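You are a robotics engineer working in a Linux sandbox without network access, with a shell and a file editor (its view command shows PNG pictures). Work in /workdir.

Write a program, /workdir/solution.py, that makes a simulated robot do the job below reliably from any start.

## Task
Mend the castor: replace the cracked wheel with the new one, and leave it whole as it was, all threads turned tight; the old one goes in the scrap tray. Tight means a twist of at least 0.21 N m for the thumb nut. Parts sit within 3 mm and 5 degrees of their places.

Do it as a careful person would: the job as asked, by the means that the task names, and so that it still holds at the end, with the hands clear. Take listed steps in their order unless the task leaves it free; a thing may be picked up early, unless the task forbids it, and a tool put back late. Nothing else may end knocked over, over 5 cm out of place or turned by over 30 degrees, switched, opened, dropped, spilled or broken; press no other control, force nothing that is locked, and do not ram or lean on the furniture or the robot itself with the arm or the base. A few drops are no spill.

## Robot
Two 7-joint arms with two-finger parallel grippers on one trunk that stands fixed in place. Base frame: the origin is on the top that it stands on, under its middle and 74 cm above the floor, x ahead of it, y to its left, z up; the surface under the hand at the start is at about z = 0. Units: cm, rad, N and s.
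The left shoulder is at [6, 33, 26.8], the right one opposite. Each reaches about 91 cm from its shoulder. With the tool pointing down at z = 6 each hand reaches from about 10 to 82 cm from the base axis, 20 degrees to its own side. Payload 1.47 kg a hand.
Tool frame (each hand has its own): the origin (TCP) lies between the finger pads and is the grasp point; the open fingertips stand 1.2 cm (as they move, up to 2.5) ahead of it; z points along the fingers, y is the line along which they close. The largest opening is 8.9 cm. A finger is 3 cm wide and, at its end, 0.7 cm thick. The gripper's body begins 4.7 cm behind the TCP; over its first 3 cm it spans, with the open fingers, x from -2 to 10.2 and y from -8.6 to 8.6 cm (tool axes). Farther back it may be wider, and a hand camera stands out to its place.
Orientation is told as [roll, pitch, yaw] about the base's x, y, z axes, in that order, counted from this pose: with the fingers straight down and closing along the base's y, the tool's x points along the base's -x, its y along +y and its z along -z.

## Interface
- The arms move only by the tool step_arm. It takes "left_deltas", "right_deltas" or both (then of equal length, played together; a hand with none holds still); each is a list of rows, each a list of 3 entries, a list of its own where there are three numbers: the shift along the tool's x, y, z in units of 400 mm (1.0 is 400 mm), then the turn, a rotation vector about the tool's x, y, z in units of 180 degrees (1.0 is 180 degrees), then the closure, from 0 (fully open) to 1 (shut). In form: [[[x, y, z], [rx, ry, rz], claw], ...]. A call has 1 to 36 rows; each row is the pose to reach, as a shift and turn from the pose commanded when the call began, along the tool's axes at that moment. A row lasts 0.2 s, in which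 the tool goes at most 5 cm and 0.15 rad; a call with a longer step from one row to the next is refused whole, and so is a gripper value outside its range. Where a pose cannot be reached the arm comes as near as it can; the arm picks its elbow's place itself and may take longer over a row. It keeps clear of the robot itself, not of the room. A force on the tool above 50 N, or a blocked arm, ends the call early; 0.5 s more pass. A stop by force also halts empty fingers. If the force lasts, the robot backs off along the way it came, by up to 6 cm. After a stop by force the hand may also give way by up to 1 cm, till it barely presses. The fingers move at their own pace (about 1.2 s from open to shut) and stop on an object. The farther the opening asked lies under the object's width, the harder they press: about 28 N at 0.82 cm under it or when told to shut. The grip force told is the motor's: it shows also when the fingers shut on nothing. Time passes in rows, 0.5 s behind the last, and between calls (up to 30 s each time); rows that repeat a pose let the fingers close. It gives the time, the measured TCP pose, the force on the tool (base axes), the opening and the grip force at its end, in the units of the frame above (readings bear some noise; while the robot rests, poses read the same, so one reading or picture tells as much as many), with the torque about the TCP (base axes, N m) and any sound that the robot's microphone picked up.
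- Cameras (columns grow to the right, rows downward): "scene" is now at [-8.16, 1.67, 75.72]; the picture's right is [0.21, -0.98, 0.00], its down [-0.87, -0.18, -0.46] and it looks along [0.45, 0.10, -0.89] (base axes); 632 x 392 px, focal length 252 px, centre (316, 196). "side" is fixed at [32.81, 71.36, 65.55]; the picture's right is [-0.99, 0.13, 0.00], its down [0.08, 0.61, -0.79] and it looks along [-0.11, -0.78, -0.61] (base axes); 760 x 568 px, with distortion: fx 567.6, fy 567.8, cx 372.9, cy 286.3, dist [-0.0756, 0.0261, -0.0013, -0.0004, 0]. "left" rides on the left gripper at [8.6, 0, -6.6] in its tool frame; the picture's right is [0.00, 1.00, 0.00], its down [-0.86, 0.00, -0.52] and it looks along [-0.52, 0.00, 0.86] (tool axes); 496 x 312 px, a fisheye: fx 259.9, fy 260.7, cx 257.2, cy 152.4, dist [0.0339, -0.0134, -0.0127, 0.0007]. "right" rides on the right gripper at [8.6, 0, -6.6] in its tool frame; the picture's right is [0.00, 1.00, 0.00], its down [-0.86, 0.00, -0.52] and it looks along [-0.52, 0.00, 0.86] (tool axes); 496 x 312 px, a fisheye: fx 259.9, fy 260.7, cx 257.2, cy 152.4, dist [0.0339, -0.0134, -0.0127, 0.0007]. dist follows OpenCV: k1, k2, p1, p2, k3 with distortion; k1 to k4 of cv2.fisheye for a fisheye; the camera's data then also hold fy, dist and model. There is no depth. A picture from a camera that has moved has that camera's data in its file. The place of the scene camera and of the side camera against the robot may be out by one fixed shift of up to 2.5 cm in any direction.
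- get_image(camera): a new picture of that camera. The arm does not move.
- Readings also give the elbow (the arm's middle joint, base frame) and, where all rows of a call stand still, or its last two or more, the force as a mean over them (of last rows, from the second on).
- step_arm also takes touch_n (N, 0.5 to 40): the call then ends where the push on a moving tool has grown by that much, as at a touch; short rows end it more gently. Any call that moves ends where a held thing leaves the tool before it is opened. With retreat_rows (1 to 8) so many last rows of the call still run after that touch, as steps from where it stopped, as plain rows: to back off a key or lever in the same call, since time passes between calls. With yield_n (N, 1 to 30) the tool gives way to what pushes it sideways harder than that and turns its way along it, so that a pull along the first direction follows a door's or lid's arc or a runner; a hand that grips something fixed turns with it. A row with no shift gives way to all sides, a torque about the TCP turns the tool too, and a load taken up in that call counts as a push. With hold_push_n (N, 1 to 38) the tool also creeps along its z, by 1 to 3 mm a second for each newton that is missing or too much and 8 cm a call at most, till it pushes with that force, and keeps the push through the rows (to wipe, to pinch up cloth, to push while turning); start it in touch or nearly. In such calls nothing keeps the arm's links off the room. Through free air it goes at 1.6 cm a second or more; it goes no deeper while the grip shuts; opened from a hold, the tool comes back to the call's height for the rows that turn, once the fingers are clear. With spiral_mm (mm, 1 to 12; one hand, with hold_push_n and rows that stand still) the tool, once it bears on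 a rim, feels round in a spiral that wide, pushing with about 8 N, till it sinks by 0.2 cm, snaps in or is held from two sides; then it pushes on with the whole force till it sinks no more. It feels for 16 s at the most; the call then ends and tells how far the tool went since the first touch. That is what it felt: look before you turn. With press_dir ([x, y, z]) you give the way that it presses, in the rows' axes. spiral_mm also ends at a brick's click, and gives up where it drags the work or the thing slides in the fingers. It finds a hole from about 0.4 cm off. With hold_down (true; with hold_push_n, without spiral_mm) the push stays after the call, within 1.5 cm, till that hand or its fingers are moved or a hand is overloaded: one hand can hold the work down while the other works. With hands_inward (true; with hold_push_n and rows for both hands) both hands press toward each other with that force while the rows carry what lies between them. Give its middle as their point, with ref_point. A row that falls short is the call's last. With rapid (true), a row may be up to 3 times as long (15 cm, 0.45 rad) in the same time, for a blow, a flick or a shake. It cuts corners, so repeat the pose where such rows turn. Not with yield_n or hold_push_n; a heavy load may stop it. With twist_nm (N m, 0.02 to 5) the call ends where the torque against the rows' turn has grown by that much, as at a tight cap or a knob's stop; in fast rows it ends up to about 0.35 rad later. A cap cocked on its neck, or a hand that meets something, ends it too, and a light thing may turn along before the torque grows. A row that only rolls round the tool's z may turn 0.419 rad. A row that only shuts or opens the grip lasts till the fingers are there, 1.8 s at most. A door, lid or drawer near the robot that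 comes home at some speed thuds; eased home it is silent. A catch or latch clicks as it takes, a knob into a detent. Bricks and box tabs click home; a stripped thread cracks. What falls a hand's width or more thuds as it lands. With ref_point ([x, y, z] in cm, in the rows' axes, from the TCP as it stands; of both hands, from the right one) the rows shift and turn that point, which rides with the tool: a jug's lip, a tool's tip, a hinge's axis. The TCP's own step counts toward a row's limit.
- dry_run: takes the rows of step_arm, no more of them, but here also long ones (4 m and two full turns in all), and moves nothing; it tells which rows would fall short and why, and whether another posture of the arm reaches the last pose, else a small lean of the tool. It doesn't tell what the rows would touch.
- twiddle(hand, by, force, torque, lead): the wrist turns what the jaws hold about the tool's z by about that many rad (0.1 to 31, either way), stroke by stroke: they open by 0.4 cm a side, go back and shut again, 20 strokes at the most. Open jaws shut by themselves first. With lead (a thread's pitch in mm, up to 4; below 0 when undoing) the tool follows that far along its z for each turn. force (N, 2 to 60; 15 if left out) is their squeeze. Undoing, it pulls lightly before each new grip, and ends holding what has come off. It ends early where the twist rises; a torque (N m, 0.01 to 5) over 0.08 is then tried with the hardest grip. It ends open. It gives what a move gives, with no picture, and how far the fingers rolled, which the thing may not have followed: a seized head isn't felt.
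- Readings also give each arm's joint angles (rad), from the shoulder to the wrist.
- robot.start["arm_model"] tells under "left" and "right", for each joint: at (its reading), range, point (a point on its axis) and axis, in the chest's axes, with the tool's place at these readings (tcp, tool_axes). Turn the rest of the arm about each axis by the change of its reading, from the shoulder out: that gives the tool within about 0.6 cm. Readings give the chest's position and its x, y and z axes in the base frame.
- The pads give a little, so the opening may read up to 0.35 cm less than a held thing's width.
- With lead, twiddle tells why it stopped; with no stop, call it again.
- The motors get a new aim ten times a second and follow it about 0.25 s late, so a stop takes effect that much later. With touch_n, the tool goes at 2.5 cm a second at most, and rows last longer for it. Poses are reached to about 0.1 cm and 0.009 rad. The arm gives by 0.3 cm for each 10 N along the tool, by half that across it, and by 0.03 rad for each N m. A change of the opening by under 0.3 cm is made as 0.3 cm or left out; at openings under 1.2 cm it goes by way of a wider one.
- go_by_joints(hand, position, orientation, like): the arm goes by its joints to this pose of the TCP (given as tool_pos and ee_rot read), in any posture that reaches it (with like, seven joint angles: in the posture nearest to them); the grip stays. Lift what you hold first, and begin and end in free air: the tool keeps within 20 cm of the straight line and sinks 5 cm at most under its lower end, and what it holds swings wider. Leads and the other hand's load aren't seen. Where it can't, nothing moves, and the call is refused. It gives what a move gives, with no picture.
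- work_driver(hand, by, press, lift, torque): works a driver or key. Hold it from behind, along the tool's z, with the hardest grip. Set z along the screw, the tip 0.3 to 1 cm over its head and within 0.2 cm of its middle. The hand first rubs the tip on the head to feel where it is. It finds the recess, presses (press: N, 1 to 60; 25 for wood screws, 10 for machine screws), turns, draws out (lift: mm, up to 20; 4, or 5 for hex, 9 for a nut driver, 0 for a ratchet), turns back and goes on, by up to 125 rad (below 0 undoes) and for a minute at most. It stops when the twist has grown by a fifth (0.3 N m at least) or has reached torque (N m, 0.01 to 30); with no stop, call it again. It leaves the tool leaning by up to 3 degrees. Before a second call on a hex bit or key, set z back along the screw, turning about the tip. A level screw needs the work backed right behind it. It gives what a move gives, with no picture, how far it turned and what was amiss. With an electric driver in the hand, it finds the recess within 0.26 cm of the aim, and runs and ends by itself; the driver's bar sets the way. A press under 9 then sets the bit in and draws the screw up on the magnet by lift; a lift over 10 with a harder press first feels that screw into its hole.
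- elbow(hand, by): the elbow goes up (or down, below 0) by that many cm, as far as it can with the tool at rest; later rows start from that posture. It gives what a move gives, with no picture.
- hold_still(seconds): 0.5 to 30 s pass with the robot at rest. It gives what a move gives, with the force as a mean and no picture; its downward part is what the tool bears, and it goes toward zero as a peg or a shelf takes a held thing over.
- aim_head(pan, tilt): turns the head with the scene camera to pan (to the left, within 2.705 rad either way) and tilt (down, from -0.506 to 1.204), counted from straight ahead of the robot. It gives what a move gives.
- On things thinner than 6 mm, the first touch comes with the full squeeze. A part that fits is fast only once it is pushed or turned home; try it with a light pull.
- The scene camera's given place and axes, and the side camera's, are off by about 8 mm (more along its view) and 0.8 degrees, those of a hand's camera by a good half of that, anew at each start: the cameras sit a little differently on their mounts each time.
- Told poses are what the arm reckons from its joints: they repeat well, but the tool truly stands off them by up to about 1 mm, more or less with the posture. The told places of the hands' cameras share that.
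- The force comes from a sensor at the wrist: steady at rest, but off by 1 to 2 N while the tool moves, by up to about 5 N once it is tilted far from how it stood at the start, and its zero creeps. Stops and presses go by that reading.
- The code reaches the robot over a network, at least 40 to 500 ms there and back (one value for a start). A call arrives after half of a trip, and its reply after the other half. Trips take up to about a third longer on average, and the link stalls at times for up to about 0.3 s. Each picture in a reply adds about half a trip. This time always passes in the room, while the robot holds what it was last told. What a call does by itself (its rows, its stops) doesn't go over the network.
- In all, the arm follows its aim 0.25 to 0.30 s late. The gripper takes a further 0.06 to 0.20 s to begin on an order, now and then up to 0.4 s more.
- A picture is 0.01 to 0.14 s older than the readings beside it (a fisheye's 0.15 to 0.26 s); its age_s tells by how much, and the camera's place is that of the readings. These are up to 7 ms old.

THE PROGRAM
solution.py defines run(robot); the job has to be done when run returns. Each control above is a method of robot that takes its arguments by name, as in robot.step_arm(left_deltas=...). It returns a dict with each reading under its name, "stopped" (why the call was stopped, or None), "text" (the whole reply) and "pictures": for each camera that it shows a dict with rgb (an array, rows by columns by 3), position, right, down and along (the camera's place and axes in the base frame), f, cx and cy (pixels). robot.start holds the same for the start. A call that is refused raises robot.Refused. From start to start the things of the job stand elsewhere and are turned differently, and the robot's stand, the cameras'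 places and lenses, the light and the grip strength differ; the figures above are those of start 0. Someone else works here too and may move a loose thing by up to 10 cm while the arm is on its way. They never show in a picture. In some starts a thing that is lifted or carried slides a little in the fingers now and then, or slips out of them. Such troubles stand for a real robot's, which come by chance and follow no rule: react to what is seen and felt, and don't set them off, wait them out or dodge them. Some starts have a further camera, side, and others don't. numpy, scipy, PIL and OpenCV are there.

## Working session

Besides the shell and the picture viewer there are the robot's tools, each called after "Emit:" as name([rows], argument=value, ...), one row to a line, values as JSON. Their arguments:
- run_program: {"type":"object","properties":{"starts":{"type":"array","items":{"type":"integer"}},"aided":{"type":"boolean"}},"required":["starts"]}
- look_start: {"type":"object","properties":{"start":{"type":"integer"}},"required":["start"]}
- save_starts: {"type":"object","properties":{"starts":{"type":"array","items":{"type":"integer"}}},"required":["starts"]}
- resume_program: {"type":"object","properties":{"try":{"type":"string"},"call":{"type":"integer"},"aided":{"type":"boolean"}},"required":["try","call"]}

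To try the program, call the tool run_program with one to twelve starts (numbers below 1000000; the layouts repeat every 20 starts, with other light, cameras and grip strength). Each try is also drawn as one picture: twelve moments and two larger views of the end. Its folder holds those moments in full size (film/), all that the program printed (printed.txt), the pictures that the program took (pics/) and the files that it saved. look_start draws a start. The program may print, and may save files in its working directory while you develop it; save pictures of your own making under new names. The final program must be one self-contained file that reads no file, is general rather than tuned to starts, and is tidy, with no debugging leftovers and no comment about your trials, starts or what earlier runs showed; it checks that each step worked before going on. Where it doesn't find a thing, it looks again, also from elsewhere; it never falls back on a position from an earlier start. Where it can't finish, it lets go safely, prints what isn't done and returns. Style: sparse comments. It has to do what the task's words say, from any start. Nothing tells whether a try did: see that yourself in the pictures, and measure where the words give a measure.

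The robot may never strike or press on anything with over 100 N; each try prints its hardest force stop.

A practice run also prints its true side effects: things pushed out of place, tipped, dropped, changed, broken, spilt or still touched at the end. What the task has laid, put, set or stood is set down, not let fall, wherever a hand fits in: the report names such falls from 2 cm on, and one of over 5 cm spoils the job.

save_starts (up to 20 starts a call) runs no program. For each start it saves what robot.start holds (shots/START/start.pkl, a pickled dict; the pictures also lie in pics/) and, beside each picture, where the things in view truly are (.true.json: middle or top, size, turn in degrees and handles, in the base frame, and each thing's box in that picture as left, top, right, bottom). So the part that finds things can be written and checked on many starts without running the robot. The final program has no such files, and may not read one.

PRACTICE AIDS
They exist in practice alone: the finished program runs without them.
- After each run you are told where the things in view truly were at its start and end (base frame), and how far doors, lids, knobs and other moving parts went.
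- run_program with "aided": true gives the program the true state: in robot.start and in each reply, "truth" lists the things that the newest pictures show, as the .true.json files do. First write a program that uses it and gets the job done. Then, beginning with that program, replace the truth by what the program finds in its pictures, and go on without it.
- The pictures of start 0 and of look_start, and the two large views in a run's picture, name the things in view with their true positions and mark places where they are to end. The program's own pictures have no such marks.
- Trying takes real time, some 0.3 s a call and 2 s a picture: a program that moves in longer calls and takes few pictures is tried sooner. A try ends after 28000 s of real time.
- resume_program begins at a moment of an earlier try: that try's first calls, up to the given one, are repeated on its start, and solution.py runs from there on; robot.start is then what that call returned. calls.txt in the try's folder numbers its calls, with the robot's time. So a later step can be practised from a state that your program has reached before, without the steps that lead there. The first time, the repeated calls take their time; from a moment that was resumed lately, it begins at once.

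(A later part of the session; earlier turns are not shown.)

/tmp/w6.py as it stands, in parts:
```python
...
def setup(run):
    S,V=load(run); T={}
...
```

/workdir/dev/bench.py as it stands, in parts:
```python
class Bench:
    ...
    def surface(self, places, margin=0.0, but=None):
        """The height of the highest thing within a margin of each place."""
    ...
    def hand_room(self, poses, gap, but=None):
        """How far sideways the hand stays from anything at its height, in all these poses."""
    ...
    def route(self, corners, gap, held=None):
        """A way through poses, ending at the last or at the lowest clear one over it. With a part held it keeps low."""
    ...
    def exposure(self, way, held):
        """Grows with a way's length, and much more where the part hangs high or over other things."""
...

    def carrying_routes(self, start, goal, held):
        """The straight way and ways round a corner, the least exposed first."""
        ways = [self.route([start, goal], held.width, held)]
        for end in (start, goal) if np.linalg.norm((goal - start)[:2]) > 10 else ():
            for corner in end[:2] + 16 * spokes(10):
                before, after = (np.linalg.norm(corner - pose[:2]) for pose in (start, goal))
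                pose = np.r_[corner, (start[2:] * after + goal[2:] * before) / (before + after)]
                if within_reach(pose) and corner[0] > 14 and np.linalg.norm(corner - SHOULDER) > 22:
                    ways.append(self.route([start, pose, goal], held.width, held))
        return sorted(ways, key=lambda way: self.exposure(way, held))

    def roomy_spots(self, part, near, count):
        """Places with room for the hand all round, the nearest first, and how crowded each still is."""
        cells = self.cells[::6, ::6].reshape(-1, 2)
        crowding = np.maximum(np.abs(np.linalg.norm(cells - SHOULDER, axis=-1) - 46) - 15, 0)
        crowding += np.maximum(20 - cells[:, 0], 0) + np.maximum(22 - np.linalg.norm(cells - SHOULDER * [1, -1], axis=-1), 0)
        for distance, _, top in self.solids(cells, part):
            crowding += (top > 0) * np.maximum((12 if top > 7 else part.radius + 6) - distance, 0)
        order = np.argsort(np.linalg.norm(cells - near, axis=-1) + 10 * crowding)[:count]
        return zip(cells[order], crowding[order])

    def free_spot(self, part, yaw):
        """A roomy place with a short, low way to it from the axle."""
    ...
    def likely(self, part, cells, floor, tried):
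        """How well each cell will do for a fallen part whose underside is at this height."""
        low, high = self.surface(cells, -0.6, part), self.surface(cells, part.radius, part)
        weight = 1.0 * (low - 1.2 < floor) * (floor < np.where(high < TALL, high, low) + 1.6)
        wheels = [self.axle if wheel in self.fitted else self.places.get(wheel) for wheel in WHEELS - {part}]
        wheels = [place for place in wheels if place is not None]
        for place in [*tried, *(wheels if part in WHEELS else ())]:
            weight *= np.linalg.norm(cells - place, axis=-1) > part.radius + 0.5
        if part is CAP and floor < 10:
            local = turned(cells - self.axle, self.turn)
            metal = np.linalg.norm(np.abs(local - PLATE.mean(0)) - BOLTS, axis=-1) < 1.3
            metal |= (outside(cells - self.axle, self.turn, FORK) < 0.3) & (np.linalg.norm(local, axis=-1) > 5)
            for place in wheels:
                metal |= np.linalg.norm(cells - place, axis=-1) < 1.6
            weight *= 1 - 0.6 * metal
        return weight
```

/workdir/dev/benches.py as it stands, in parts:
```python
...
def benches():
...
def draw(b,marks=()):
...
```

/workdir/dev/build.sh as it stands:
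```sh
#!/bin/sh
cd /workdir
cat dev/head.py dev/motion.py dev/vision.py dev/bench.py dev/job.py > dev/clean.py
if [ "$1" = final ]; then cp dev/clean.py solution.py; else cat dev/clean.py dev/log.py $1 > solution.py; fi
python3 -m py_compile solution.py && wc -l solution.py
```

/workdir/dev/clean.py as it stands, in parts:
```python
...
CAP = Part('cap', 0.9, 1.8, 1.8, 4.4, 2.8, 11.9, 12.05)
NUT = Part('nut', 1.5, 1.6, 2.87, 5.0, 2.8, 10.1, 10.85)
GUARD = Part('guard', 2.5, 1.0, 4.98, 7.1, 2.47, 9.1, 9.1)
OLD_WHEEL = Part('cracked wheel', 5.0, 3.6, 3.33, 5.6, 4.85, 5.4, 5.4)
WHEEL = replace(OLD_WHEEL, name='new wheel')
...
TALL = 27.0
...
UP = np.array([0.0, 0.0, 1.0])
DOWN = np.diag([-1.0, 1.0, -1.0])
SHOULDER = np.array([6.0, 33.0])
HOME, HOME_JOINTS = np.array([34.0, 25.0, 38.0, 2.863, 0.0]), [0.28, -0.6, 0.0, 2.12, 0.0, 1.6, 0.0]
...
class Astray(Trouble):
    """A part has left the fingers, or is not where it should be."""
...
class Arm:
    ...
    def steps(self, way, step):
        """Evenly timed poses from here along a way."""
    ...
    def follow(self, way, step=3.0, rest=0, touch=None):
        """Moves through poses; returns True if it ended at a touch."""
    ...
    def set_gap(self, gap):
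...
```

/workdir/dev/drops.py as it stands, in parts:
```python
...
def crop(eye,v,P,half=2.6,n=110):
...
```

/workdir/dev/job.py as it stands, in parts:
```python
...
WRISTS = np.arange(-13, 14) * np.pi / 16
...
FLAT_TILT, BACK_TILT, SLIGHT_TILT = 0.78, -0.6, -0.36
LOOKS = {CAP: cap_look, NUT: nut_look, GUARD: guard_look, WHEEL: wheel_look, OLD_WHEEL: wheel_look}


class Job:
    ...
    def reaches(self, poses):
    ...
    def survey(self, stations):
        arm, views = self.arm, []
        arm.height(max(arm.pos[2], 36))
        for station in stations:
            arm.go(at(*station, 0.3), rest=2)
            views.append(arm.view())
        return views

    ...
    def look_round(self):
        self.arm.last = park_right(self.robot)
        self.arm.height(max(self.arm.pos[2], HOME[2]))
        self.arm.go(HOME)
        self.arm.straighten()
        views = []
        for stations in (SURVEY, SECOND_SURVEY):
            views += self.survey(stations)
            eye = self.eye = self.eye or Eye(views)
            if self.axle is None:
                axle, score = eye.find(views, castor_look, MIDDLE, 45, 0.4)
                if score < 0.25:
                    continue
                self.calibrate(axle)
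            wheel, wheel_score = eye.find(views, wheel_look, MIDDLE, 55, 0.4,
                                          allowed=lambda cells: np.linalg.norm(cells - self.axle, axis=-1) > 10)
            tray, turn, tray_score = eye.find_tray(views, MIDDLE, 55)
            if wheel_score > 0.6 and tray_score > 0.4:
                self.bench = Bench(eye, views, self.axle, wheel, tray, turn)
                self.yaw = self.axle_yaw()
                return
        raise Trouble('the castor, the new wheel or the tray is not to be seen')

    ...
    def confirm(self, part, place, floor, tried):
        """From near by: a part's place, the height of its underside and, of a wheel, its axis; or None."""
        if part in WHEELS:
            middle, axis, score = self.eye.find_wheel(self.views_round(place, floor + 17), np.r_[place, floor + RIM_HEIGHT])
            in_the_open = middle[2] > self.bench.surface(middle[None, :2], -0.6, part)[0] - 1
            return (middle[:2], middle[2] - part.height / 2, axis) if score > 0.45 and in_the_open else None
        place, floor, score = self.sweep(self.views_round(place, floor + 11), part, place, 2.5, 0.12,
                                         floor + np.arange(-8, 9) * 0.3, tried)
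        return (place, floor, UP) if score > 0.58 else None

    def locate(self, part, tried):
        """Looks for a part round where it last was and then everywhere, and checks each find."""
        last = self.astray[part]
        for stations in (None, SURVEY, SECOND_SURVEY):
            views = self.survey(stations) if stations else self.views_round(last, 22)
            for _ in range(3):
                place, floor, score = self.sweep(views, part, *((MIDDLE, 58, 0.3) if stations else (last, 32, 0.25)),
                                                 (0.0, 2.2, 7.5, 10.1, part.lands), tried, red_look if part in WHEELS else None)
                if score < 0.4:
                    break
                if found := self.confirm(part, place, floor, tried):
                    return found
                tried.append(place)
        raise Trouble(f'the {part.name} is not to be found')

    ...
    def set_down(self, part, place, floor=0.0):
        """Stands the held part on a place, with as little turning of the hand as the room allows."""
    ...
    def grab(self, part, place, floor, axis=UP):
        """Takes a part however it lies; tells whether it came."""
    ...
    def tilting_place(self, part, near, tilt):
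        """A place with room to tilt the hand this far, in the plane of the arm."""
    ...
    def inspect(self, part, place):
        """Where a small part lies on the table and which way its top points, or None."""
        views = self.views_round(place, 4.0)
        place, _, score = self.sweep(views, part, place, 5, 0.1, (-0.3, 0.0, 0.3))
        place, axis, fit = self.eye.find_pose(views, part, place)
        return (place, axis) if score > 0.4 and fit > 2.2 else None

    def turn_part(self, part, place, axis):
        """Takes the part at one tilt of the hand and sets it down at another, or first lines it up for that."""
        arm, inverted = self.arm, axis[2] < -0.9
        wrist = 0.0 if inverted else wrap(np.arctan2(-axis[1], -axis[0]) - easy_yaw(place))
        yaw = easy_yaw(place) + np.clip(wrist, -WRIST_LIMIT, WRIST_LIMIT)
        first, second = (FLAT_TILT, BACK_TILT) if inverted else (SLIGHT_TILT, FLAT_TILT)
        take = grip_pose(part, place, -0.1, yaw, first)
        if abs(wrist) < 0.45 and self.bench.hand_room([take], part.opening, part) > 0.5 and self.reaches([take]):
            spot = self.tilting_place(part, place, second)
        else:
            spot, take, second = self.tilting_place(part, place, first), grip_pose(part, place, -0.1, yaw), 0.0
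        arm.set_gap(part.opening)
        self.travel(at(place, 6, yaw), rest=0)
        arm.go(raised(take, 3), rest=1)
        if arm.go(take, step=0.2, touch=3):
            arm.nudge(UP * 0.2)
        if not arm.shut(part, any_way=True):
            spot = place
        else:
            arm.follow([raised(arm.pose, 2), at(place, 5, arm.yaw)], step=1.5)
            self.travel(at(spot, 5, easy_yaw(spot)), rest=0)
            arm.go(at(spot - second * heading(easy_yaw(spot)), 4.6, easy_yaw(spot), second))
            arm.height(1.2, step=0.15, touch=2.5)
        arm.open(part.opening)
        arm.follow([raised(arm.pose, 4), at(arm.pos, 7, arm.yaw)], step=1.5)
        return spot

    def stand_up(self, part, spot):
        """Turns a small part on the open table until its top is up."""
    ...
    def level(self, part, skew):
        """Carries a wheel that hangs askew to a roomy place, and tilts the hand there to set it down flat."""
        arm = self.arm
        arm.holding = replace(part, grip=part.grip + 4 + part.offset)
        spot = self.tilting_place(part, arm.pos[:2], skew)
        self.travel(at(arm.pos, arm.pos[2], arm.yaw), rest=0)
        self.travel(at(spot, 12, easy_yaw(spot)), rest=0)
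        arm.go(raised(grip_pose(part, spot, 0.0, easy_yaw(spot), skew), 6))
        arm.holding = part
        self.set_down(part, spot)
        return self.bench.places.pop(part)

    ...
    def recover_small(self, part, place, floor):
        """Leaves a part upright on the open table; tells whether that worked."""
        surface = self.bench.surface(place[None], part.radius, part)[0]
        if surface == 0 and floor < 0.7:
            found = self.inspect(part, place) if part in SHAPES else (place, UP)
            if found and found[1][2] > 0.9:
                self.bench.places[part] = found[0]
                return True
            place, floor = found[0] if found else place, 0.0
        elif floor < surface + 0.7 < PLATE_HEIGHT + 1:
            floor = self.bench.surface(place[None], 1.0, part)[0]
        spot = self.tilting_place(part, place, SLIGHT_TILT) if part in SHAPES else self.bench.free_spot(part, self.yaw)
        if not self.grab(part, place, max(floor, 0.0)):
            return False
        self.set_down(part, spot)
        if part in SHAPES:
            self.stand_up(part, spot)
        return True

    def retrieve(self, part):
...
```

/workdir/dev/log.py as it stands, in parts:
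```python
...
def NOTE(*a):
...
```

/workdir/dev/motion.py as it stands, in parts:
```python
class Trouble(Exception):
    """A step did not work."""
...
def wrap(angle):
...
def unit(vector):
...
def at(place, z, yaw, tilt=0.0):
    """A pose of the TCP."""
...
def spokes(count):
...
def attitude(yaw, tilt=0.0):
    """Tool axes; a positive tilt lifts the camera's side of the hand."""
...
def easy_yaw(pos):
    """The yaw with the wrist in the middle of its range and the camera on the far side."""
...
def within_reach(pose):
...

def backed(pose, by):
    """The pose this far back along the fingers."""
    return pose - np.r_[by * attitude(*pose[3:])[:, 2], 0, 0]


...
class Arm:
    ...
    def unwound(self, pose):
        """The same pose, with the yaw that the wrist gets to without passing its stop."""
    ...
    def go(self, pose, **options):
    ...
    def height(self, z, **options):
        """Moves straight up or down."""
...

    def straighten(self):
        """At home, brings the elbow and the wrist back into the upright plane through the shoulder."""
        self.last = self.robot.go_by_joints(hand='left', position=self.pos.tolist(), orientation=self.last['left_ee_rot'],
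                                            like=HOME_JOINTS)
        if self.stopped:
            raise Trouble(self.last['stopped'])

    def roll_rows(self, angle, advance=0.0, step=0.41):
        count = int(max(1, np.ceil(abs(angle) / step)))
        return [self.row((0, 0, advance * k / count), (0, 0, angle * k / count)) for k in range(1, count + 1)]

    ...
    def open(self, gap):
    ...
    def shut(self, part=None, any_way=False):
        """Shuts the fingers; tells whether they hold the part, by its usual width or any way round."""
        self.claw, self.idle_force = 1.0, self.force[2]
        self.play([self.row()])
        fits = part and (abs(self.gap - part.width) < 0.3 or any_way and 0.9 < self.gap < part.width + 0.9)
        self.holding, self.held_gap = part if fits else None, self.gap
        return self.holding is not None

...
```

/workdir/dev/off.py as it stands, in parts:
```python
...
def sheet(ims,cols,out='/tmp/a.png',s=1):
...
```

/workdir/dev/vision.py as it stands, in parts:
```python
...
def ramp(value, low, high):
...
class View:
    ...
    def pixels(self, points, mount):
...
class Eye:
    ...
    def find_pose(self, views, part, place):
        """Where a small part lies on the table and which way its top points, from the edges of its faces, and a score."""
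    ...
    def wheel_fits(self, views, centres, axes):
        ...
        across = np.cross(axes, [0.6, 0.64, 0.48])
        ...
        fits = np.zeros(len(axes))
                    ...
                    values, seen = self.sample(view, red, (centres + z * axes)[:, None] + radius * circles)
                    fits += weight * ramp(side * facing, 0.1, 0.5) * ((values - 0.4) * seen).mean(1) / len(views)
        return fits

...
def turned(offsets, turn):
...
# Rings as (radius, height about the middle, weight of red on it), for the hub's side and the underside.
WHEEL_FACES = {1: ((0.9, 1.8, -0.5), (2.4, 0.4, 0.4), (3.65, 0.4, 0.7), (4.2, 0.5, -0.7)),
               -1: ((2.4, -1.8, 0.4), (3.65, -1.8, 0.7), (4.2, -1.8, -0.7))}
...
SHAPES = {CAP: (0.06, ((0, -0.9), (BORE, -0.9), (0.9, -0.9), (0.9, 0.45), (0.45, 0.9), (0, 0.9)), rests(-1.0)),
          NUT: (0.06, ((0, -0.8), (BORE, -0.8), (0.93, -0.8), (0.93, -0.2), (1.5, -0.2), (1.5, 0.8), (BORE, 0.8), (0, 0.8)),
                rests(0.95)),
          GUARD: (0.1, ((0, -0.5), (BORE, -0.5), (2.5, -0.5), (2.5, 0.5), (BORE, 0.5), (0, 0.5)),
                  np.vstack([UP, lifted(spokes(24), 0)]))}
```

```bash
cd /workdir/dev; cat > /tmp/ed.py <<'E'
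def sub(f,a,b,n=1):
    f='/workdir/dev/'+f; s=open(f).read(); assert s.count(a)>=1,(f,a); assert n==0 or s.count(a)==n,(f,a,s.count(a)); open(f,'w').write(s.replace(a,b))
def between(f,a,b,new):
    f='/workdir/dev/'+f; s=open(f).read(); assert s.count(a)==1,(a,s.count(a)); i=s.index(a); j=s.index(b,i+1) if b else len(s); open(f,'w').write(s[:i]+new+s[j:])
E
python3 - <<'E'
exec(open('/tmp/ed.py').read())
sub('vision.py','ramp(side * facing, 0.1, 0.5)','ramp(side * facing, 0.0, 0.2)')
sub('vision.py','{1: ((0.9, 1.8, -0.5), (2.4, 0.4, 0.4), (3.65, 0.4, 0.7), (4.2, 0.5, -0.7)),','{1: ((0.9, 1.8, -0.3), (1.45, 1.4, 0.5), (3.65, 0.4, 0.8), (4.2, 0.5, -0.7)),')
between('bench.py','    def carrying_routes(','    def roomy_spots(','''    def carrying_routes(self, start, goal, held):
        """The straight way and ways round one or two corners, the least exposed first."""
        line, detours, ways = (goal - start)[:2], [[]], []
        if np.linalg.norm(line) > 10:
            detours += [[corner] for end in (start, goal) for corner in end[:2] + 16 * spokes(10)]
            detours += [start[:2] + np.outer(shares, line) + side * turned(unit(line), np.pi / 2)
                        for side in (-17, -13.5, -10, 10, 13.5, 17) for shares in ((0, 0.55), (0.45, 1), (0.05, 0.95))]
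        for corners in detours:
            places = np.array([start[:2], *corners, goal[:2]])
            covered = np.r_[0, np.cumsum(np.linalg.norm(np.diff(places, axis=0), axis=1) + 1e-6)]
            poses = np.c_[places, start[2:] + np.outer(covered / covered[-1], (goal - start)[2:])]
            if all(within_reach(pose) and pose[0] > 12 and np.linalg.norm(pose[:2] - SHOULDER) > 21 for pose in poses[1:-1]):
                ways.append(self.route(poses, held.width, held))
        return sorted(ways, key=lambda way: self.exposure(way, held))

''')
sub('bench.py','''low) + 1.6)''','''low) + max(part.radius, 1.6))''')
sub('motion.py','''and 0.9 < self.gap < part.width + 0.9''','''and part.height / 2 < self.gap < part.width + 0.9''')
sub('motion.py','''def backed(''','''def dangling(part):
    """The room that a part may need under the fingers when it is held any way round."""
    return replace(part, grip=part.grip + part.offset + part.radius - part.height / 2)


def backed(''')
between('motion.py','    def straighten(','    def roll_rows(','''    def straighten(self):
        """Goes home by the joints, which brings elbow and wrist back into the upright plane through the shoulder."""
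        orientation = Rotation.from_matrix(attitude(*HOME[3:]) @ DOWN).as_euler('xyz').tolist()
        self.last = self.robot.go_by_joints(hand='left', position=HOME[:3].tolist(), orientation=orientation, like=HOME_JOINTS)
        if self.stopped:
            raise Trouble(self.last['stopped'])

''')
sub('job.py','''        arm.height(max(arm.pos[2], 36))
        for station in stations:
''','''        arm.height(max(arm.pos[2], HOME[2]))
        if arm.reaches([arm.unwound(HOME)]):
            arm.go(HOME)
        arm.straighten()
        for station in stations:
''')
sub('job.py','''        self.arm.height(max(self.arm.pos[2], HOME[2]))
        self.arm.go(HOME)
        self.arm.straighten()
''','')
sub('job.py','''            in_the_open = middle[2] > self.bench.surface(middle[None, :2], -0.6, part)[0] - 1
            return (middle[:2], middle[2] - part.height / 2, axis) if score > 0.45 and in_the_open else None
''','''            buried = middle[2] + 1 < self.bench.surface(middle[None, :2], -0.6, part)[0] < TALL
            return (middle[:2], middle[2] - part.height / 2, axis) if score > SURE[part] and not buried else None
''')
sub('job.py','''UP) if score > 0.58 else None''','''UP) if score > SURE[part] else None''')
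sub('job.py','''                if score < 0.4:
                    break
                if found''','''                if score < 0.7 * SURE[part]:
                    break
                if found''')
sub('job.py','''WHEEL: wheel_look, OLD_WHEEL: wheel_look}
''','''WHEEL: wheel_look, OLD_WHEEL: wheel_look}
SURE = {CAP: 0.58, NUT: 0.58, GUARD: 0.42, WHEEL: 0.55, OLD_WHEEL: 0.55}
''')
sub('job.py','''5, 0.1, (-0.3, 0.0, 0.3))
        place, axis, fit = self.eye.find_pose(views, part, place)
        return (place, axis) if score > 0.4 and fit > 2.2 else None''','''5, 0.1, (-0.3, 0.0, 0.3, part.radius - part.height / 2))
        place, axis, fit = self.eye.find_pose(views, part, place)
        return (place, axis) if score > 0.7 * SURE[part] and fit > 2.2 else None''')
sub('job.py','''        yaw = easy_yaw(place) + np.clip(wrist''','''        wrist = wrap(2 * wrist) / 2 if part is GUARD else wrist
        yaw = easy_yaw(place) + np.clip(wrist''')
sub('job.py','''        arm.holding = replace(part, grip=part.grip + 4 + part.offset)
''','''        arm.holding = dangling(part)
''')
sub('job.py','''            found = self.inspect(part, place) if part in SHAPES else (place, UP)
''','''            found = self.inspect(part, place)
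''')
sub('job.py','''        spot = self.tilting_place(part, place, SLIGHT_TILT) if part in SHAPES else self.bench.free_spot(part, self.yaw)
        if not self.grab(part, place, max(floor, 0.0)):
            return False
        self.set_down(part, spot)
        if part in SHAPES:
            self.stand_up(part, spot)
        return True
''','''        spot = self.tilting_place(part, place, SLIGHT_TILT)
        if not self.grab(part, place, max(floor, 0.0)):
            return False
        self.arm.holding = dangling(part)
        self.set_down(part, spot)
        self.stand_up(part, spot)
        return True
''')
E
cat > /tmp/r1.py <<'E'
exec(open('/workdir/dev/benches.py').read())
ims=[]
for n,b,T in benches():
    b.fitted=set(); yaw=easy_yaw(b.axle)+min(WRISTS,key=lambda w:abs(w+0.6)-min(b.hand_room([at(b.axle,16.5,easy_yaw(b.axle)+w)],5),9))
    t0=time.time(); ways=b.carrying_routes(at(b.axle,18.65,yaw),at(b.tray,6.7,yaw),OLD_WHEEL); w=ways[0]; dt=time.time()-t0
    p=b.places.pop(WHEEL); w2=b.carrying_routes(at(p,4.85,yaw),at(b.axle,19,yaw),WHEEL)[0]; b.places[WHEEL]=p
    f=lambda w:(int(np.linalg.norm(np.diff(w[:,:2],axis=0),axis=1).sum()), int(np.linalg.norm(np.diff(w[:,:2],axis=0),axis=1)@(w[1:,2]>12)))
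    print(n,b.axle.round(),f(w),f(w2),f'{dt:.1f}s')
    ims.append(draw(b,[(p,(0,0,255) if p[2]>12 else (0,255,0)) for p in np.vstack([w,w2])]))
sheet(ims,5)
E
python3 /tmp/r1.py
```

```text
0 [33. -5.] (42, 7) (32, 8) 0.2s
1 [33. -5.] (42, 7) (34, 8) 0.2s
2 [28. -5.] (42, 7) (16, 8) 0.2s
3 [33. -5.] (43, 7) (60, 10) 0.2s
4 [33. 10.] (50, 40) (33, 8) 0.2s
5 [28. -5.] (43, 20) (18, 18) 0.2s
6 [33.  5.] (47, 15) (42, 8) 0.2s
7 [28.  5.] (29, 22) (16, 8) 0.2s
8 [33. -5.] (43, 7) (34, 8) 0.2s
9 [33. -5.] (43, 7) (21, 8) 0.2s
10 [28.  5.] (29, 22) (31, 8) 0.2s
11 [ 28. -10.] (42, 7) (32, 9) 0.2s
12 [23. -5.] (29, 22) (37, 8) 0.2s
13 [33. -5.] (42, 7) (37, 8) 0.2s
14 [33.  5.] (40, 27) (30, 30) 0.2s
15 [28.  0.] (39, 9) (33, 33) 0.2s
16 [28.  0.] (39, 28) (39, 8) 0.2s
17 [33.  0.] (42, 7) (38, 8) 0.2s
18 [ 28. -10.] (42, 7) (16, 8) 0.2s
```

View /tmp/a.png

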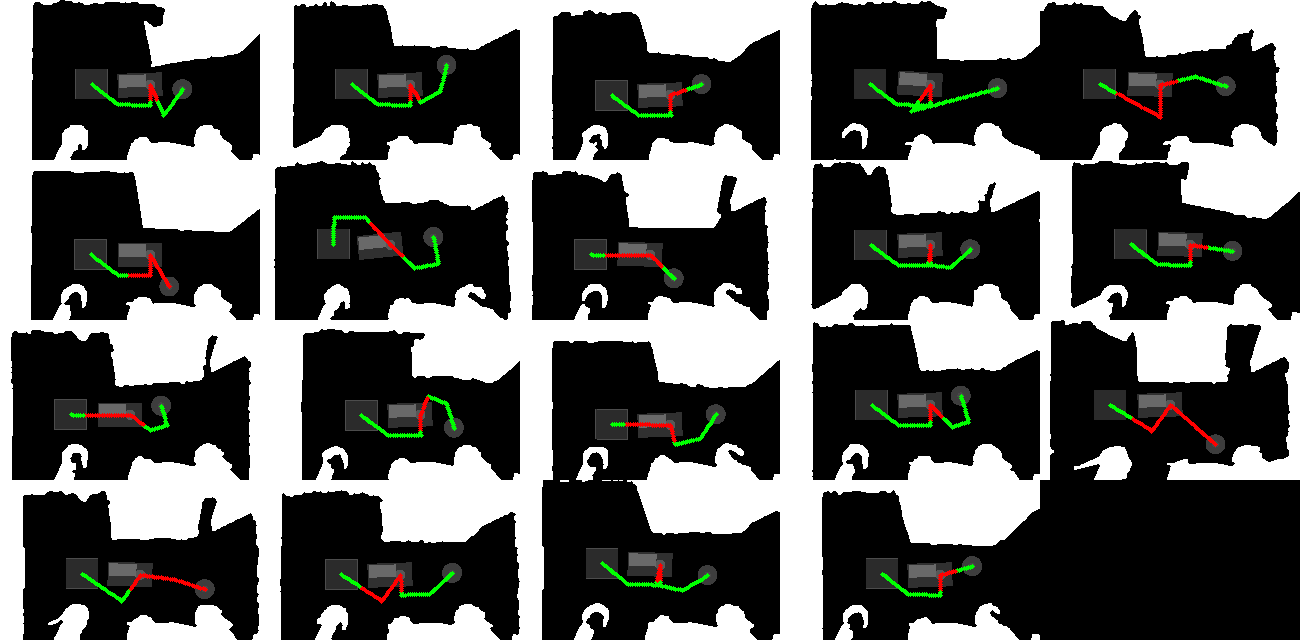

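```bash
cd /workdir/dev; python3 - <<'E'
exec(open('/tmp/ed.py').read())
sub('bench.py','SHOULDER) > 21 for','SHOULDER) > 18 for')
sub('bench.py','((0, 0.55), (0.45, 1), (0.05, 0.95))','((0, 0.45), (0, 0.6), (0.5, 1), (0.2, 0.8))')
E
python3 /tmp/r1.py | tr '\n' ';'; cat > ex19.py <<'E'


_job_run = run
def run(robot):
    """Lets the guard and each wheel go once, on the high part of its way, and then goes on with the job."""
    todo = {OLD_WHEEL, WHEEL, GUARD}
    plain = Job.travel
    def travel(self, goal, rest=2):
        arm = self.arm; part = arm.holding
        if part in todo:
            todo.discard(part)
            rng = np.random.default_rng(int(1e4 * self.axle.sum()) % 9973 + len(todo))
            way = self.bench.carrying_routes(arm.pose, arm.unwound(goal), part)[0]
            way = arm.steps(way, 1.0)
            high = np.flatnonzero((way[:, 2] - part.grip > 6) & (np.linalg.norm(way[:, :2] - self.axle, axis=1) > 1))
            k = int(rng.choice(high)); arm.follow(way[:k + 1])
            arm.holding = None; arm.set_gap(part.opening)
            arm.go(at(way[min(k + 2, len(way) - 1)], arm.pos[2], arm.yaw), step=0.7, rest=6)
            NOTE('! injected', part.name, (way[k, :3] - np.r_[self.axle, part.grip]).round(1))
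            raise Astray('let go')
        plain(self, goal, rest)
    Job.travel = travel
    _job_run(robot)
E
./build.sh dev/ex19.py
```

```text
0 [33. -5.] (47, 9) (32, 8) 0.3s;1 [33. -5.] (47, 9) (40, 8) 0.3s;2 [28. -5.] (42, 7) (16, 8) 0.3s;3 [33. -5.] (42, 7) (46, 8) 0.3s;4 [33. 10.] (43, 7) (43, 8) 0.3s;5 [28. -5.] (43, 21) (18, 18) 0.3s;6 [33.  5.] (47, 7) (34, 8) 0.3s;7 [28.  5.] (40, 9) (16, 8) 0.2s;8 [33. -5.] (47, 9) (34, 8) 0.3s;9 [33. -5.] (47, 9) (34, 9) 0.3s;10 [28.  5.] (40, 28) (30, 8) 0.2s;11 [ 28. -10.] (43, 7) (32, 9) 0.3s;12 [23. -5.] (29, 22) (36, 8) 0.2s;13 [33. -5.] (47, 9) (30, 8) 0.3s;14 [33.  5.] (43, 7) (30, 30) 0.3s;15 [28.  0.] (42, 7) (33, 33) 0.3s;16 [28.  0.] (43, 7) (39, 8) 0.3s;17 [33.  0.] (42, 7) (43, 8) 0.3s;18 [ 28. -10.] (42, 7) (16, 8) 0.3s;1397 solution.py
```

Emit:
run_program(starts=[0,3,4,7,8,11,14,17], aided=true)

```text
start 0: the program ran to its end; ended at 399 s after 238 calls; force stops 0; side effects: none; picture: runs/030_start0/film.png
truly, at the start (base frame, cm): new wheel middle [30.7, -20.9, 1.8], turned 149.0 degrees; thread guard middle [32.9, -4.9, 9.6], turned -90.0 degrees; thumb nut middle [32.9, -4.9, 10.9], turned -90.0 degrees; axle cap middle [32.9, -4.9, 12.8], turned -90.0 degrees; cracked wheel middle [32.9, -4.9, 7.2], turned -90.0 degrees; castor scrap top [32.9, 25.1, 0.4], turned -90.0 degrees; leaflet middle [55.0, -25.1, 13.3], turned -80.0 degrees; scrap tray middle [32.9, 25.1, 2.0], turned -90.0 degrees
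truly, at the end (base frame, cm): new wheel middle [30.7, -20.9, 1.8], turned 149.0 degrees; thread guard middle [19.0, -12.9, 0.5], turned 74.0 degrees; thumb nut middle [55.0, 11.0, 0.8], turned 9.0 degrees; axle cap middle [19.1, 5.0, 0.9], turned -78.0 degrees; cracked wheel middle [25.7, -2.7, 4.2], turned -94.0 degrees; castor scrap top [32.9, 25.1, 0.4], turned -90.0 degrees; scrap tray middle [32.9, 25.1, 2.0], turned -90.0 degrees
Stopped: a place is out of reach. Not done: put the cracked wheel in the tray; fit the new wheel; fit the guard; tighten the nut; press on the cap.

start 3: the program ran to its end; ended at 1136 s after 692 calls; force stops 0; side effects: none; picture: runs/030_start3/film.png
truly, at the start (base frame, cm): new wheel middle [31.2, -38.5, 1.8], turned -40.0 degrees; thread guard middle [32.9, -4.9, 9.6], turned -90.0 degrees; thumb nut middle [32.9, -4.9, 10.9], turned -90.0 degrees; axle cap middle [32.9, -4.9, 12.8], turned -90.0 degrees; cracked wheel middle [32.9, -4.9, 7.2], turned -90.0 degrees; castor scrap top [32.9, 25.1, 0.4], turned -90.0 degrees; leaflet middle [55.2, -29.2, 13.3], turned -90.0 degrees; scrap tray middle [32.9, 25.1, 2.0], turned -90.0 degrees
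truly, at the end (base frame, cm): new wheel middle [32.9, -5.0, 7.2], turned -27.0 degrees; thread guard middle [32.9, -4.9, 9.6], turned -155.0 degrees; thumb nut middle [32.9, -4.9, 10.9], turned -98.0 degrees; axle cap middle [32.9, -4.9, 12.8], turned -146.0 degrees; cracked wheel middle [33.2, 25.1, 2.2], turned 25.0 degrees; castor scrap top [32.9, 25.1, 0.4], turned -90.0 degrees; leaflet middle [55.2, -29.2, 13.3], turned -90.0 degrees; scrap tray middle [32.9, 25.1, 2.0], turned -90.0 degrees
The castor is mended.

start 4: the program ran to its end; ended at 603 s after 378 calls; force stops 0; side effects: none; picture: runs/030_start4/film.png
truly, at the start (base frame, cm): new wheel middle [32.2, -22.6, 1.8], turned -144.0 degrees; thread guard middle [32.9, 10.1, 9.6], turned -90.0 degrees; thumb nut middle [32.9, 10.1, 10.9], turned -90.0 degrees; axle cap middle [32.9, 10.1, 12.8], turned -90.0 degrees; cracked wheel middle [32.9, 10.1, 7.2], turned -90.0 degrees; castor scrap top [32.9, 40.1, 0.4], turned -90.0 degrees; leaflet middle [59.3, -2.4, 13.3], turned -82.0 degrees; scrap tray middle [32.9, 40.1, 2.0], turned -90.0 degrees
truly, at the end (base frame, cm): new wheel middle [32.2, -22.6, 1.8], turned -144.0 degrees; thread guard middle [27.3, -8.8, 0.5], turned -19.0 degrees; thumb nut middle [34.0, -10.0, 0.8], turned -68.0 degrees; axle cap middle [22.6, -10.5, 0.9], turned -95.0 degrees; cracked wheel middle [32.9, 10.1, 7.2], turned -90.0 degrees; castor scrap top [32.9, 40.1, 0.4], turned -90.0 degrees
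Stopped: the guard is not to be found. Not done: take off the guard; put the cracked wheel in the tray; fit the new wheel; fit the guard; tighten the nut; press on the cap.

start 7: the program crashed; ended at 472 s after 285 calls; force stops 0; side effects: castor wheel is still touched; picture: runs/030_start7/film.png
truly, at the start (base frame, cm): new wheel middle [16.1, -6.6, 1.8], turned 82.0 degrees; thread guard middle [27.9, 5.1, 9.6], turned -90.0 degrees; thumb nut middle [27.9, 5.1, 10.9], turned -90.0 degrees; axle cap middle [27.9, 5.1, 12.8], turned -90.0 degrees; cracked wheel middle [27.9, 5.1, 7.2], turned -90.0 degrees; castor scrap top [27.9, 35.1, 0.4], turned -90.0 degrees; leaflet middle [51.1, -5.3, 13.3], turned -90.0 degrees; scrap tray middle [27.9, 35.1, 2.0], turned -90.0 degrees
truly, at the end (base frame, cm): new wheel middle [16.0, -6.6, 1.8], turned 82.0 degrees; thread guard middle [48.9, 40.9, 0.5], turned -56.0 degrees; thumb nut middle [28.0, -13.1, 0.8], turned -76.0 degrees; axle cap middle [25.1, -21.9, 0.9], turned -86.0 degrees; cracked wheel middle [28.5, 34.7, 2.2], turned -41.0 degrees; castor scrap top [27.9, 35.1, 0.4], turned -90.0 degrees; leaflet middle [51.1, -5.3, 13.3], turned -90.0 degrees; scrap tray middle [27.9, 35.1, 2.0], turned -90.0 degrees
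Traceback (most recent call last):
  File "solution.py", line 1397, in run
    _job_run(robot)
    ~~~~~~~~^^^^^^^
  File "solution.py", line 1373, in run
    try: _run(Proxy(robot))
         ~~~~^^^^^^^^^^^^^^
  File "solution.py", line 1308, in run
    steps[0][1]()
    ~~~~~~~~~~~^^
  File "solution.py", line 1302, in <lambda>
    ('fit the new wheel', lambda: job.fit(WHEEL)),
                                  ~~~~~~~^^^^^^^
  File "solution.py", line 1360, in g
    try: v = fn(self, *a, **k)
             ~~^^^^^^^^^^^^^^^
  File "solution.py", line 1239, in fit
    self.put_on(part)
    ~~~~~~~~~~~^^^^^^
  File "solution.py", line 1360, in g
    try: v = fn(self, *a, **k)
             ~~^^^^^^^^^^^^^^^
  File "solution.py", line 1234, in put_on
    self.carry(part, deliver)
    ~~~~~~~~~~^^^^^^^^^^^^^^^
  File "solution.py", line 1360, in g
    try: v = fn(self, *a, **k)
             ~~^^^^^^^^^^^^^^^
  File "solution.py", line 1171, in carry
    if deliver():
       ~~~~~~~^^
  File "solution.py", line 1232, in deliver
    self.set_down(part, self.bench.free_spot(part, self.yaw))
    ~~~~~~~~~~~~~^^^^^^^^^^^^^^^^^^^^^^^^^^^^^^^^^^^^^^^^^^^^
  File "solution.py", line 1360, in g
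    try: v = fn(self, *a, **k)
             ~~^^^^^^^^^^^^^^^
  File "solution.py", line 923, in set_down
    self.travel(raised(pose, 1.5), rest=0)
    ~~~~~~~~~~~^^^^^^^^^^^^^^^^^^^^^^^^^^^
  File "solution.py", line 1390, in travel
    k = int(rng.choice(high)); arm.follow(way[:k + 1])
            ~~~~~~~~~~^^^^^^
  File "numpy/random/_generator.pyx", line 869, in numpy.random._generator.Generator.choice
ValueError: a cannot be empty unless no samples are taken

start 8: the program ran to its end; ended at 1216 s after 627 calls; force stops 0; side effects: none; picture: runs/030_start8/film.png
truly, at the start (base frame, cm): new wheel middle [30.6, -24.9, 1.8], turned 114.0 degrees; thread guard middle [32.9, -4.9, 9.6], turned -90.0 degrees; thumb nut middle [32.9, -4.9, 10.9], turned -90.0 degrees; axle cap middle [32.9, -4.9, 12.8], turned -90.0 degrees; cracked wheel middle [32.9, -4.9, 7.2], turned -90.0 degrees; castor scrap top [32.9, 25.1, 0.4], turned -90.0 degrees; scrap tray middle [32.9, 25.1, 2.0], turned -90.0 degrees; leaflet middle [58.7, -6.4, 13.3], turned -88.0 degrees
truly, at the end (base frame, cm): new wheel middle [32.9, -4.9, 7.2], turned -77.0 degrees; thread guard middle [32.9, -4.9, 9.6], turned 156.0 degrees; thumb nut middle [32.9, -4.9, 10.9], turned -65.0 degrees; axle cap middle [32.9, -4.9, 12.8], turned -81.0 degrees; cracked wheel middle [33.4, 26.0, 2.2], turned 19.0 degrees; castor scrap top [33.3, 25.3, 0.4], turned -90.0 degrees; leaflet middle [58.7, -6.4, 13.3], turned -88.0 degrees; scrap tray middle [33.3, 25.3, 2.0], turned -90.0 degrees
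The castor is mended.

start 11: the program ran to its end; ended at 708 s after 455 calls; force stops 0; side effects: none; picture: runs/030_start11/film.png
truly, at the start (base frame, cm): new wheel middle [21.4, -26.7, 1.8], turned 51.0 degrees; thread guard middle [27.9, -9.9, 9.6], turned -90.0 degrees; thumb nut middle [27.9, -9.9, 10.9], turned -90.0 degrees; axle cap middle [27.9, -9.9, 12.8], turned -90.0 degrees; cracked wheel middle [27.9, -9.9, 7.2], turned -90.0 degrees; castor scrap top [27.9, 20.1, 0.4], turned -90.0 degrees; leaflet middle [55.5, -27.0, 13.3], turned -91.0 degrees; scrap tray middle [27.9, 20.1, 2.0], turned -90.0 degrees
truly, at the end (base frame, cm): new wheel middle [12.1, -13.2, -2.0], turned -150.0 degrees; thread guard middle [54.9, 29.0, 0.5], turned 105.0 degrees; thumb nut middle [55.1, 16.9, 0.8], turned -63.0 degrees; axle cap middle [46.0, 8.0, 0.9], turned -91.0 degrees; cracked wheel middle [28.0, 20.0, 2.2], turned 93.0 degrees; castor scrap top [27.9, 20.1, 0.4], turned -90.0 degrees; scrap tray middle [27.9, 20.1, 2.0], turned -90.0 degrees
Stopped: the new wheel is not to be found. Not done: fit the new wheel; fit the guard; tighten the nut; press on the cap.

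start 14: the program ran to its end; ended at 444 s after 274 calls; force stops 0; side effects: castor worn was dropped, not set down; picture: runs/030_start14/film.png
truly, at the start (base frame, cm): new wheel middle [13.1, -17.5, 1.8], turned 173.0 degrees; thread guard middle [32.9, 5.1, 9.6], turned -90.0 degrees; thumb nut middle [32.9, 5.1, 10.9], turned -90.0 degrees; axle cap middle [32.9, 5.1, 12.8], turned -90.0 degrees; cracked wheel middle [32.9, 5.1, 7.2], turned -90.0 degrees; castor scrap top [32.9, 35.1, 0.4], turned -90.0 degrees; leaflet middle [53.8, -0.2, 13.3], turned -91.0 degrees; scrap tray middle [32.9, 35.1, 2.0], turned -90.0 degrees
truly, at the end (base frame, cm): new wheel middle [13.1, -17.5, 1.8], turned 173.0 degrees; thread guard middle [34.0, -13.0, 0.5], turned 162.0 degrees; thumb nut middle [24.9, -10.0, 0.8], turned -77.0 degrees; axle cap middle [30.9, -22.1, 0.9], turned -86.0 degrees; cracked wheel middle [19.4, 4.7, -2.0], turned -91.0 degrees; castor scrap top [32.9, 35.1, 0.4], turned -90.0 degrees
Stopped: the cracked wheel is not to be found. Not done: put the cracked wheel in the tray; fit the new wheel; fit the guard; tighten the nut; press on the cap.

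start 17: the program ran to its end; ended at 510 s after 268 calls; force stops 0; side effects: castor worn was dropped, not set down; picture: runs/030_start17/film.png
truly, at the start (base frame, cm): new wheel middle [27.7, -23.5, 1.8], turned -149.0 degrees; thread guard middle [32.9, 0.1, 9.6], turned -90.0 degrees; thumb nut middle [32.9, 0.1, 10.9], turned -90.0 degrees; axle cap middle [32.9, 0.1, 12.8], turned -90.0 degrees; cracked wheel middle [32.9, 0.1, 7.2], turned -90.0 degrees; castor scrap top [32.9, 30.1, 0.4], turned -90.0 degrees; scrap tray middle [32.9, 30.1, 2.0], turned -90.0 degrees; leaflet middle [58.0, -17.0, 13.3], turned -89.0 degrees
truly, at the end (base frame, cm): new wheel middle [27.7, -23.5, 1.8], turned -149.0 degrees; thread guard middle [54.9, 25.9, 0.5], turned -88.0 degrees; thumb nut middle [37.1, -16.0, 0.8], turned 0.0 degrees; axle cap middle [22.1, -13.0, 0.9], turned -85.0 degrees; cracked wheel middle [13.2, 0.7, -2.0], turned -94.0 degrees; castor scrap top [32.9, 30.1, 0.4], turned -90.0 degrees; scrap tray middle [32.9, 30.1, 2.0], turned -90.0 degrees
Stopped: the cracked wheel is not to be found. Not done: put the cracked wheel in the tray; fit the new wheel; fit the guard; tighten the nut; press on the cap.
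```

```bash
cd /workdir; for s in 0 3 4 8 11 14 17; do echo "--- $s"; grep -o "^! injected.*\|heard: thud.*\|left the tool.*\|^#* level.*\|^=* confirm.*\|^=* grab.*\|^=* inspect.*\|^!!!!!* .*Trouble.*\|^!!!!!* .*Astray('the.*" runs/030_start$s/log.txt | head -22 | cut -c1-130; done; cat > /tmp/v.py <<'E'
__name__='x'; exec(open('/tmp/w6.py').read())
ims=[]
for run,P in (('030_start17',(13.2,0.7,0)),('030_start14',(19.4,4.7,0)),('030_start11',(12.1,-13.2,0))):
    S,V,eye,ax=setup(run); P=np.array(P)
    idx=sorted(range(len(S)-24,len(S)),key=lambda i:np.linalg.norm(V[i].pixels(P,eye.mount)-[257,130]))[:4]
    ims+=[crop(eye,V[i],P,12,220) for i in idx]
sheet(ims,4)
E
python3 /tmp/v.py
```

```text
--- 0
! injected guard [-5.8 -3.4  9.4]
====== confirm -> ([17.92 -7.1 ],0.00,[0. 0. 1.])
====== inspect -> ([17.93 -7.1 ],[0. 0. 1.])
! injected cracked wheel [-7.1  3.1  9.9]
====== confirm -> ([25.04 -2.24],2.10,[-0.46  0.13  0.88])
====== grab -> True
###### level cracked wheel 0.50
!!!!!!! tilting_place Trouble('a place is out of reach')
!!!!!! level Trouble('a place is out of reach')
!!!!! recover_wheel Trouble('a place is out of reach')
!!!! retrieve Trouble('a place is out of reach')
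--- 3
heard: thud T:thread guard[41.5, 1.4, 0.5]t0y-86.0
! injected guard [8.2 5.5 9. ]
====== confirm -> ([41.46  1.36],0.00,[0. 0. 1.])
====== inspect -> ([41.48  1.37],[0. 0. 1.])
heard: thud T:cracked wheel[5.1, -4.7, 5.2]t62y-137.0
! injected cracked wheel [-6.3  0.1 14.4]
====== confirm -> ([ 5.15 -4.7 ],3.40,[ 0.55 -0.7   0.46])
====== grab -> True
###### level cracked wheel -0.14
====== confirm -> ([ 19.1  -13.18],-0.08,[-0.03  0.03  1.  ])
! injected new wheel [-0.2 -8.4  7.2]
======= confirm -> ([ 33.68 -12.61],2.31,[ 0.1  -0.52  0.85])
======= grab -> True
####### level new wheel 0.56
======= confirm -> ([54.94 25.98],0.20,[-0.02  0.03  1.  ])
!!!!! pick Astray('the nut is not as it was left')
!!!! take Astray('the nut is not as it was left')
======= confirm -> ([52.03  5.01],0.00,[0. 0. 1.])
======= inspect -> ([51.98  5.  ],[0. 0. 1.])
!!!!! pick Astray('the nut is not as it was left')
!!!! take Astray('the nut is not as it was left')
======= confirm -> ([52.05  5.  ],0.00,[0. 0. 1.])
--- 4
! injected guard [-2.9 -5.4  9.9]
====== confirm -> ([27.23 -8.84],0.00,[0. 0. 1.])
====== grab -> False
====== confirm -> ([27.24 -8.84],0.00,[0. 0. 1.])
====== grab -> False
!!!!! locate Trouble('the guard is not to be found')
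!!!! retrieve Trouble('the guard is not to be found')
--- 8
heard: thud
! injected guard [-5.2  2.5 13.5]
====== confirm -> ([21.1  -2.66],0.00,[0. 0. 1.])
====== inspect -> ([21.08 -2.65],[0. 0. 1.])
left the tool; the commanded pose is now the measured one T:thread guard[25.1, 9.0, 1.0]t169y-166.0
====== confirm -> ([25.2   8.95],0.30,[0. 0. 1.])
====== grab -> True
======= inspect -> ([52.   25.81],[0. 0. 1.])
! injected cracked wheel [-4.8  2.2 14.4]
====== confirm -> ([17.59  4.01],1.24,[-0.04 -0.24  0.97])
====== grab -> True
! injected new wheel [-7.8  0.9  9.7]
======= confirm -> ([22.71 -8.14],0.88,[-0.16  0.07  0.98])
left the tool; the commanded pose is now the measured one
!!!!!!! grab Astray('the new wheel left the fingers')
!!!!!! recover_wheel Astray('the new wheel left the fingers')
!!!!! retrieve Astray('the new wheel left the fingers')
!!!! take Astray('the new wheel left the fingers')
======= confirm -> ([22.95 -8.3 ],0.88,[-0.16  0.08  0.98])
======= grab -> True
####### level new wheel 0.18
left the tool; the commanded pose is now the measured one
--- 11
====== confirm -> ([47.49  7.85],0.00,[0. 0. 1.])
====== inspect -> ([47.59  7.69],[0. 0. 1.])
! injected guard [ 3.8  4.1 11.9]
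====== confirm -> ([43.   -5.65],-0.30,[0. 0. 1.])
====== inspect -> ([42.88 -5.65],[0. 0. 1.])
! injected cracked wheel [-5.3  0.  14.4]
====== confirm -> ([21.8  -6.97],2.44,[-0.57  0.29  0.77])
====== grab -> True
###### level cracked wheel 0.69
====== confirm -> ([55.24  5.03],-0.03,[-0.03  0.02  1.  ])
! injected new wheel [-5.8 -0.9 14.4]
!!!!!! locate Trouble('the new wheel is not to be found')
!!!!! retrieve Trouble('the new wheel is not to be found')
!!!! take Trouble('the new wheel is not to be found')
--- 14
! injected guard [-4.9 -2.1 10.5]
====== confirm -> ([12.97 -4.08],-0.30,[0. 0. 1.])
====== inspect -> ([12.97 -4.08],[0. 0. 1.])
! injected cracked wheel [-3.4 -0.  14.4]
!!!!! locate Trouble('the cracked wheel is not to be found')
!!!! retrieve Trouble('the cracked wheel is not to be found')
--- 17
! injected guard [ 3.3  3.9 12.9]
====== confirm -> ([44.79  1.96],0.00,[0. 0. 1.])
====== inspect -> ([44.69  1.94],[0. 0. 1.])
! injected cracked wheel [-3.4  0.1 14.4]
!!!!! locate Trouble('the cracked wheel is not to be found')
!!!! retrieve Trouble('the cracked wheel is not to be found')
```

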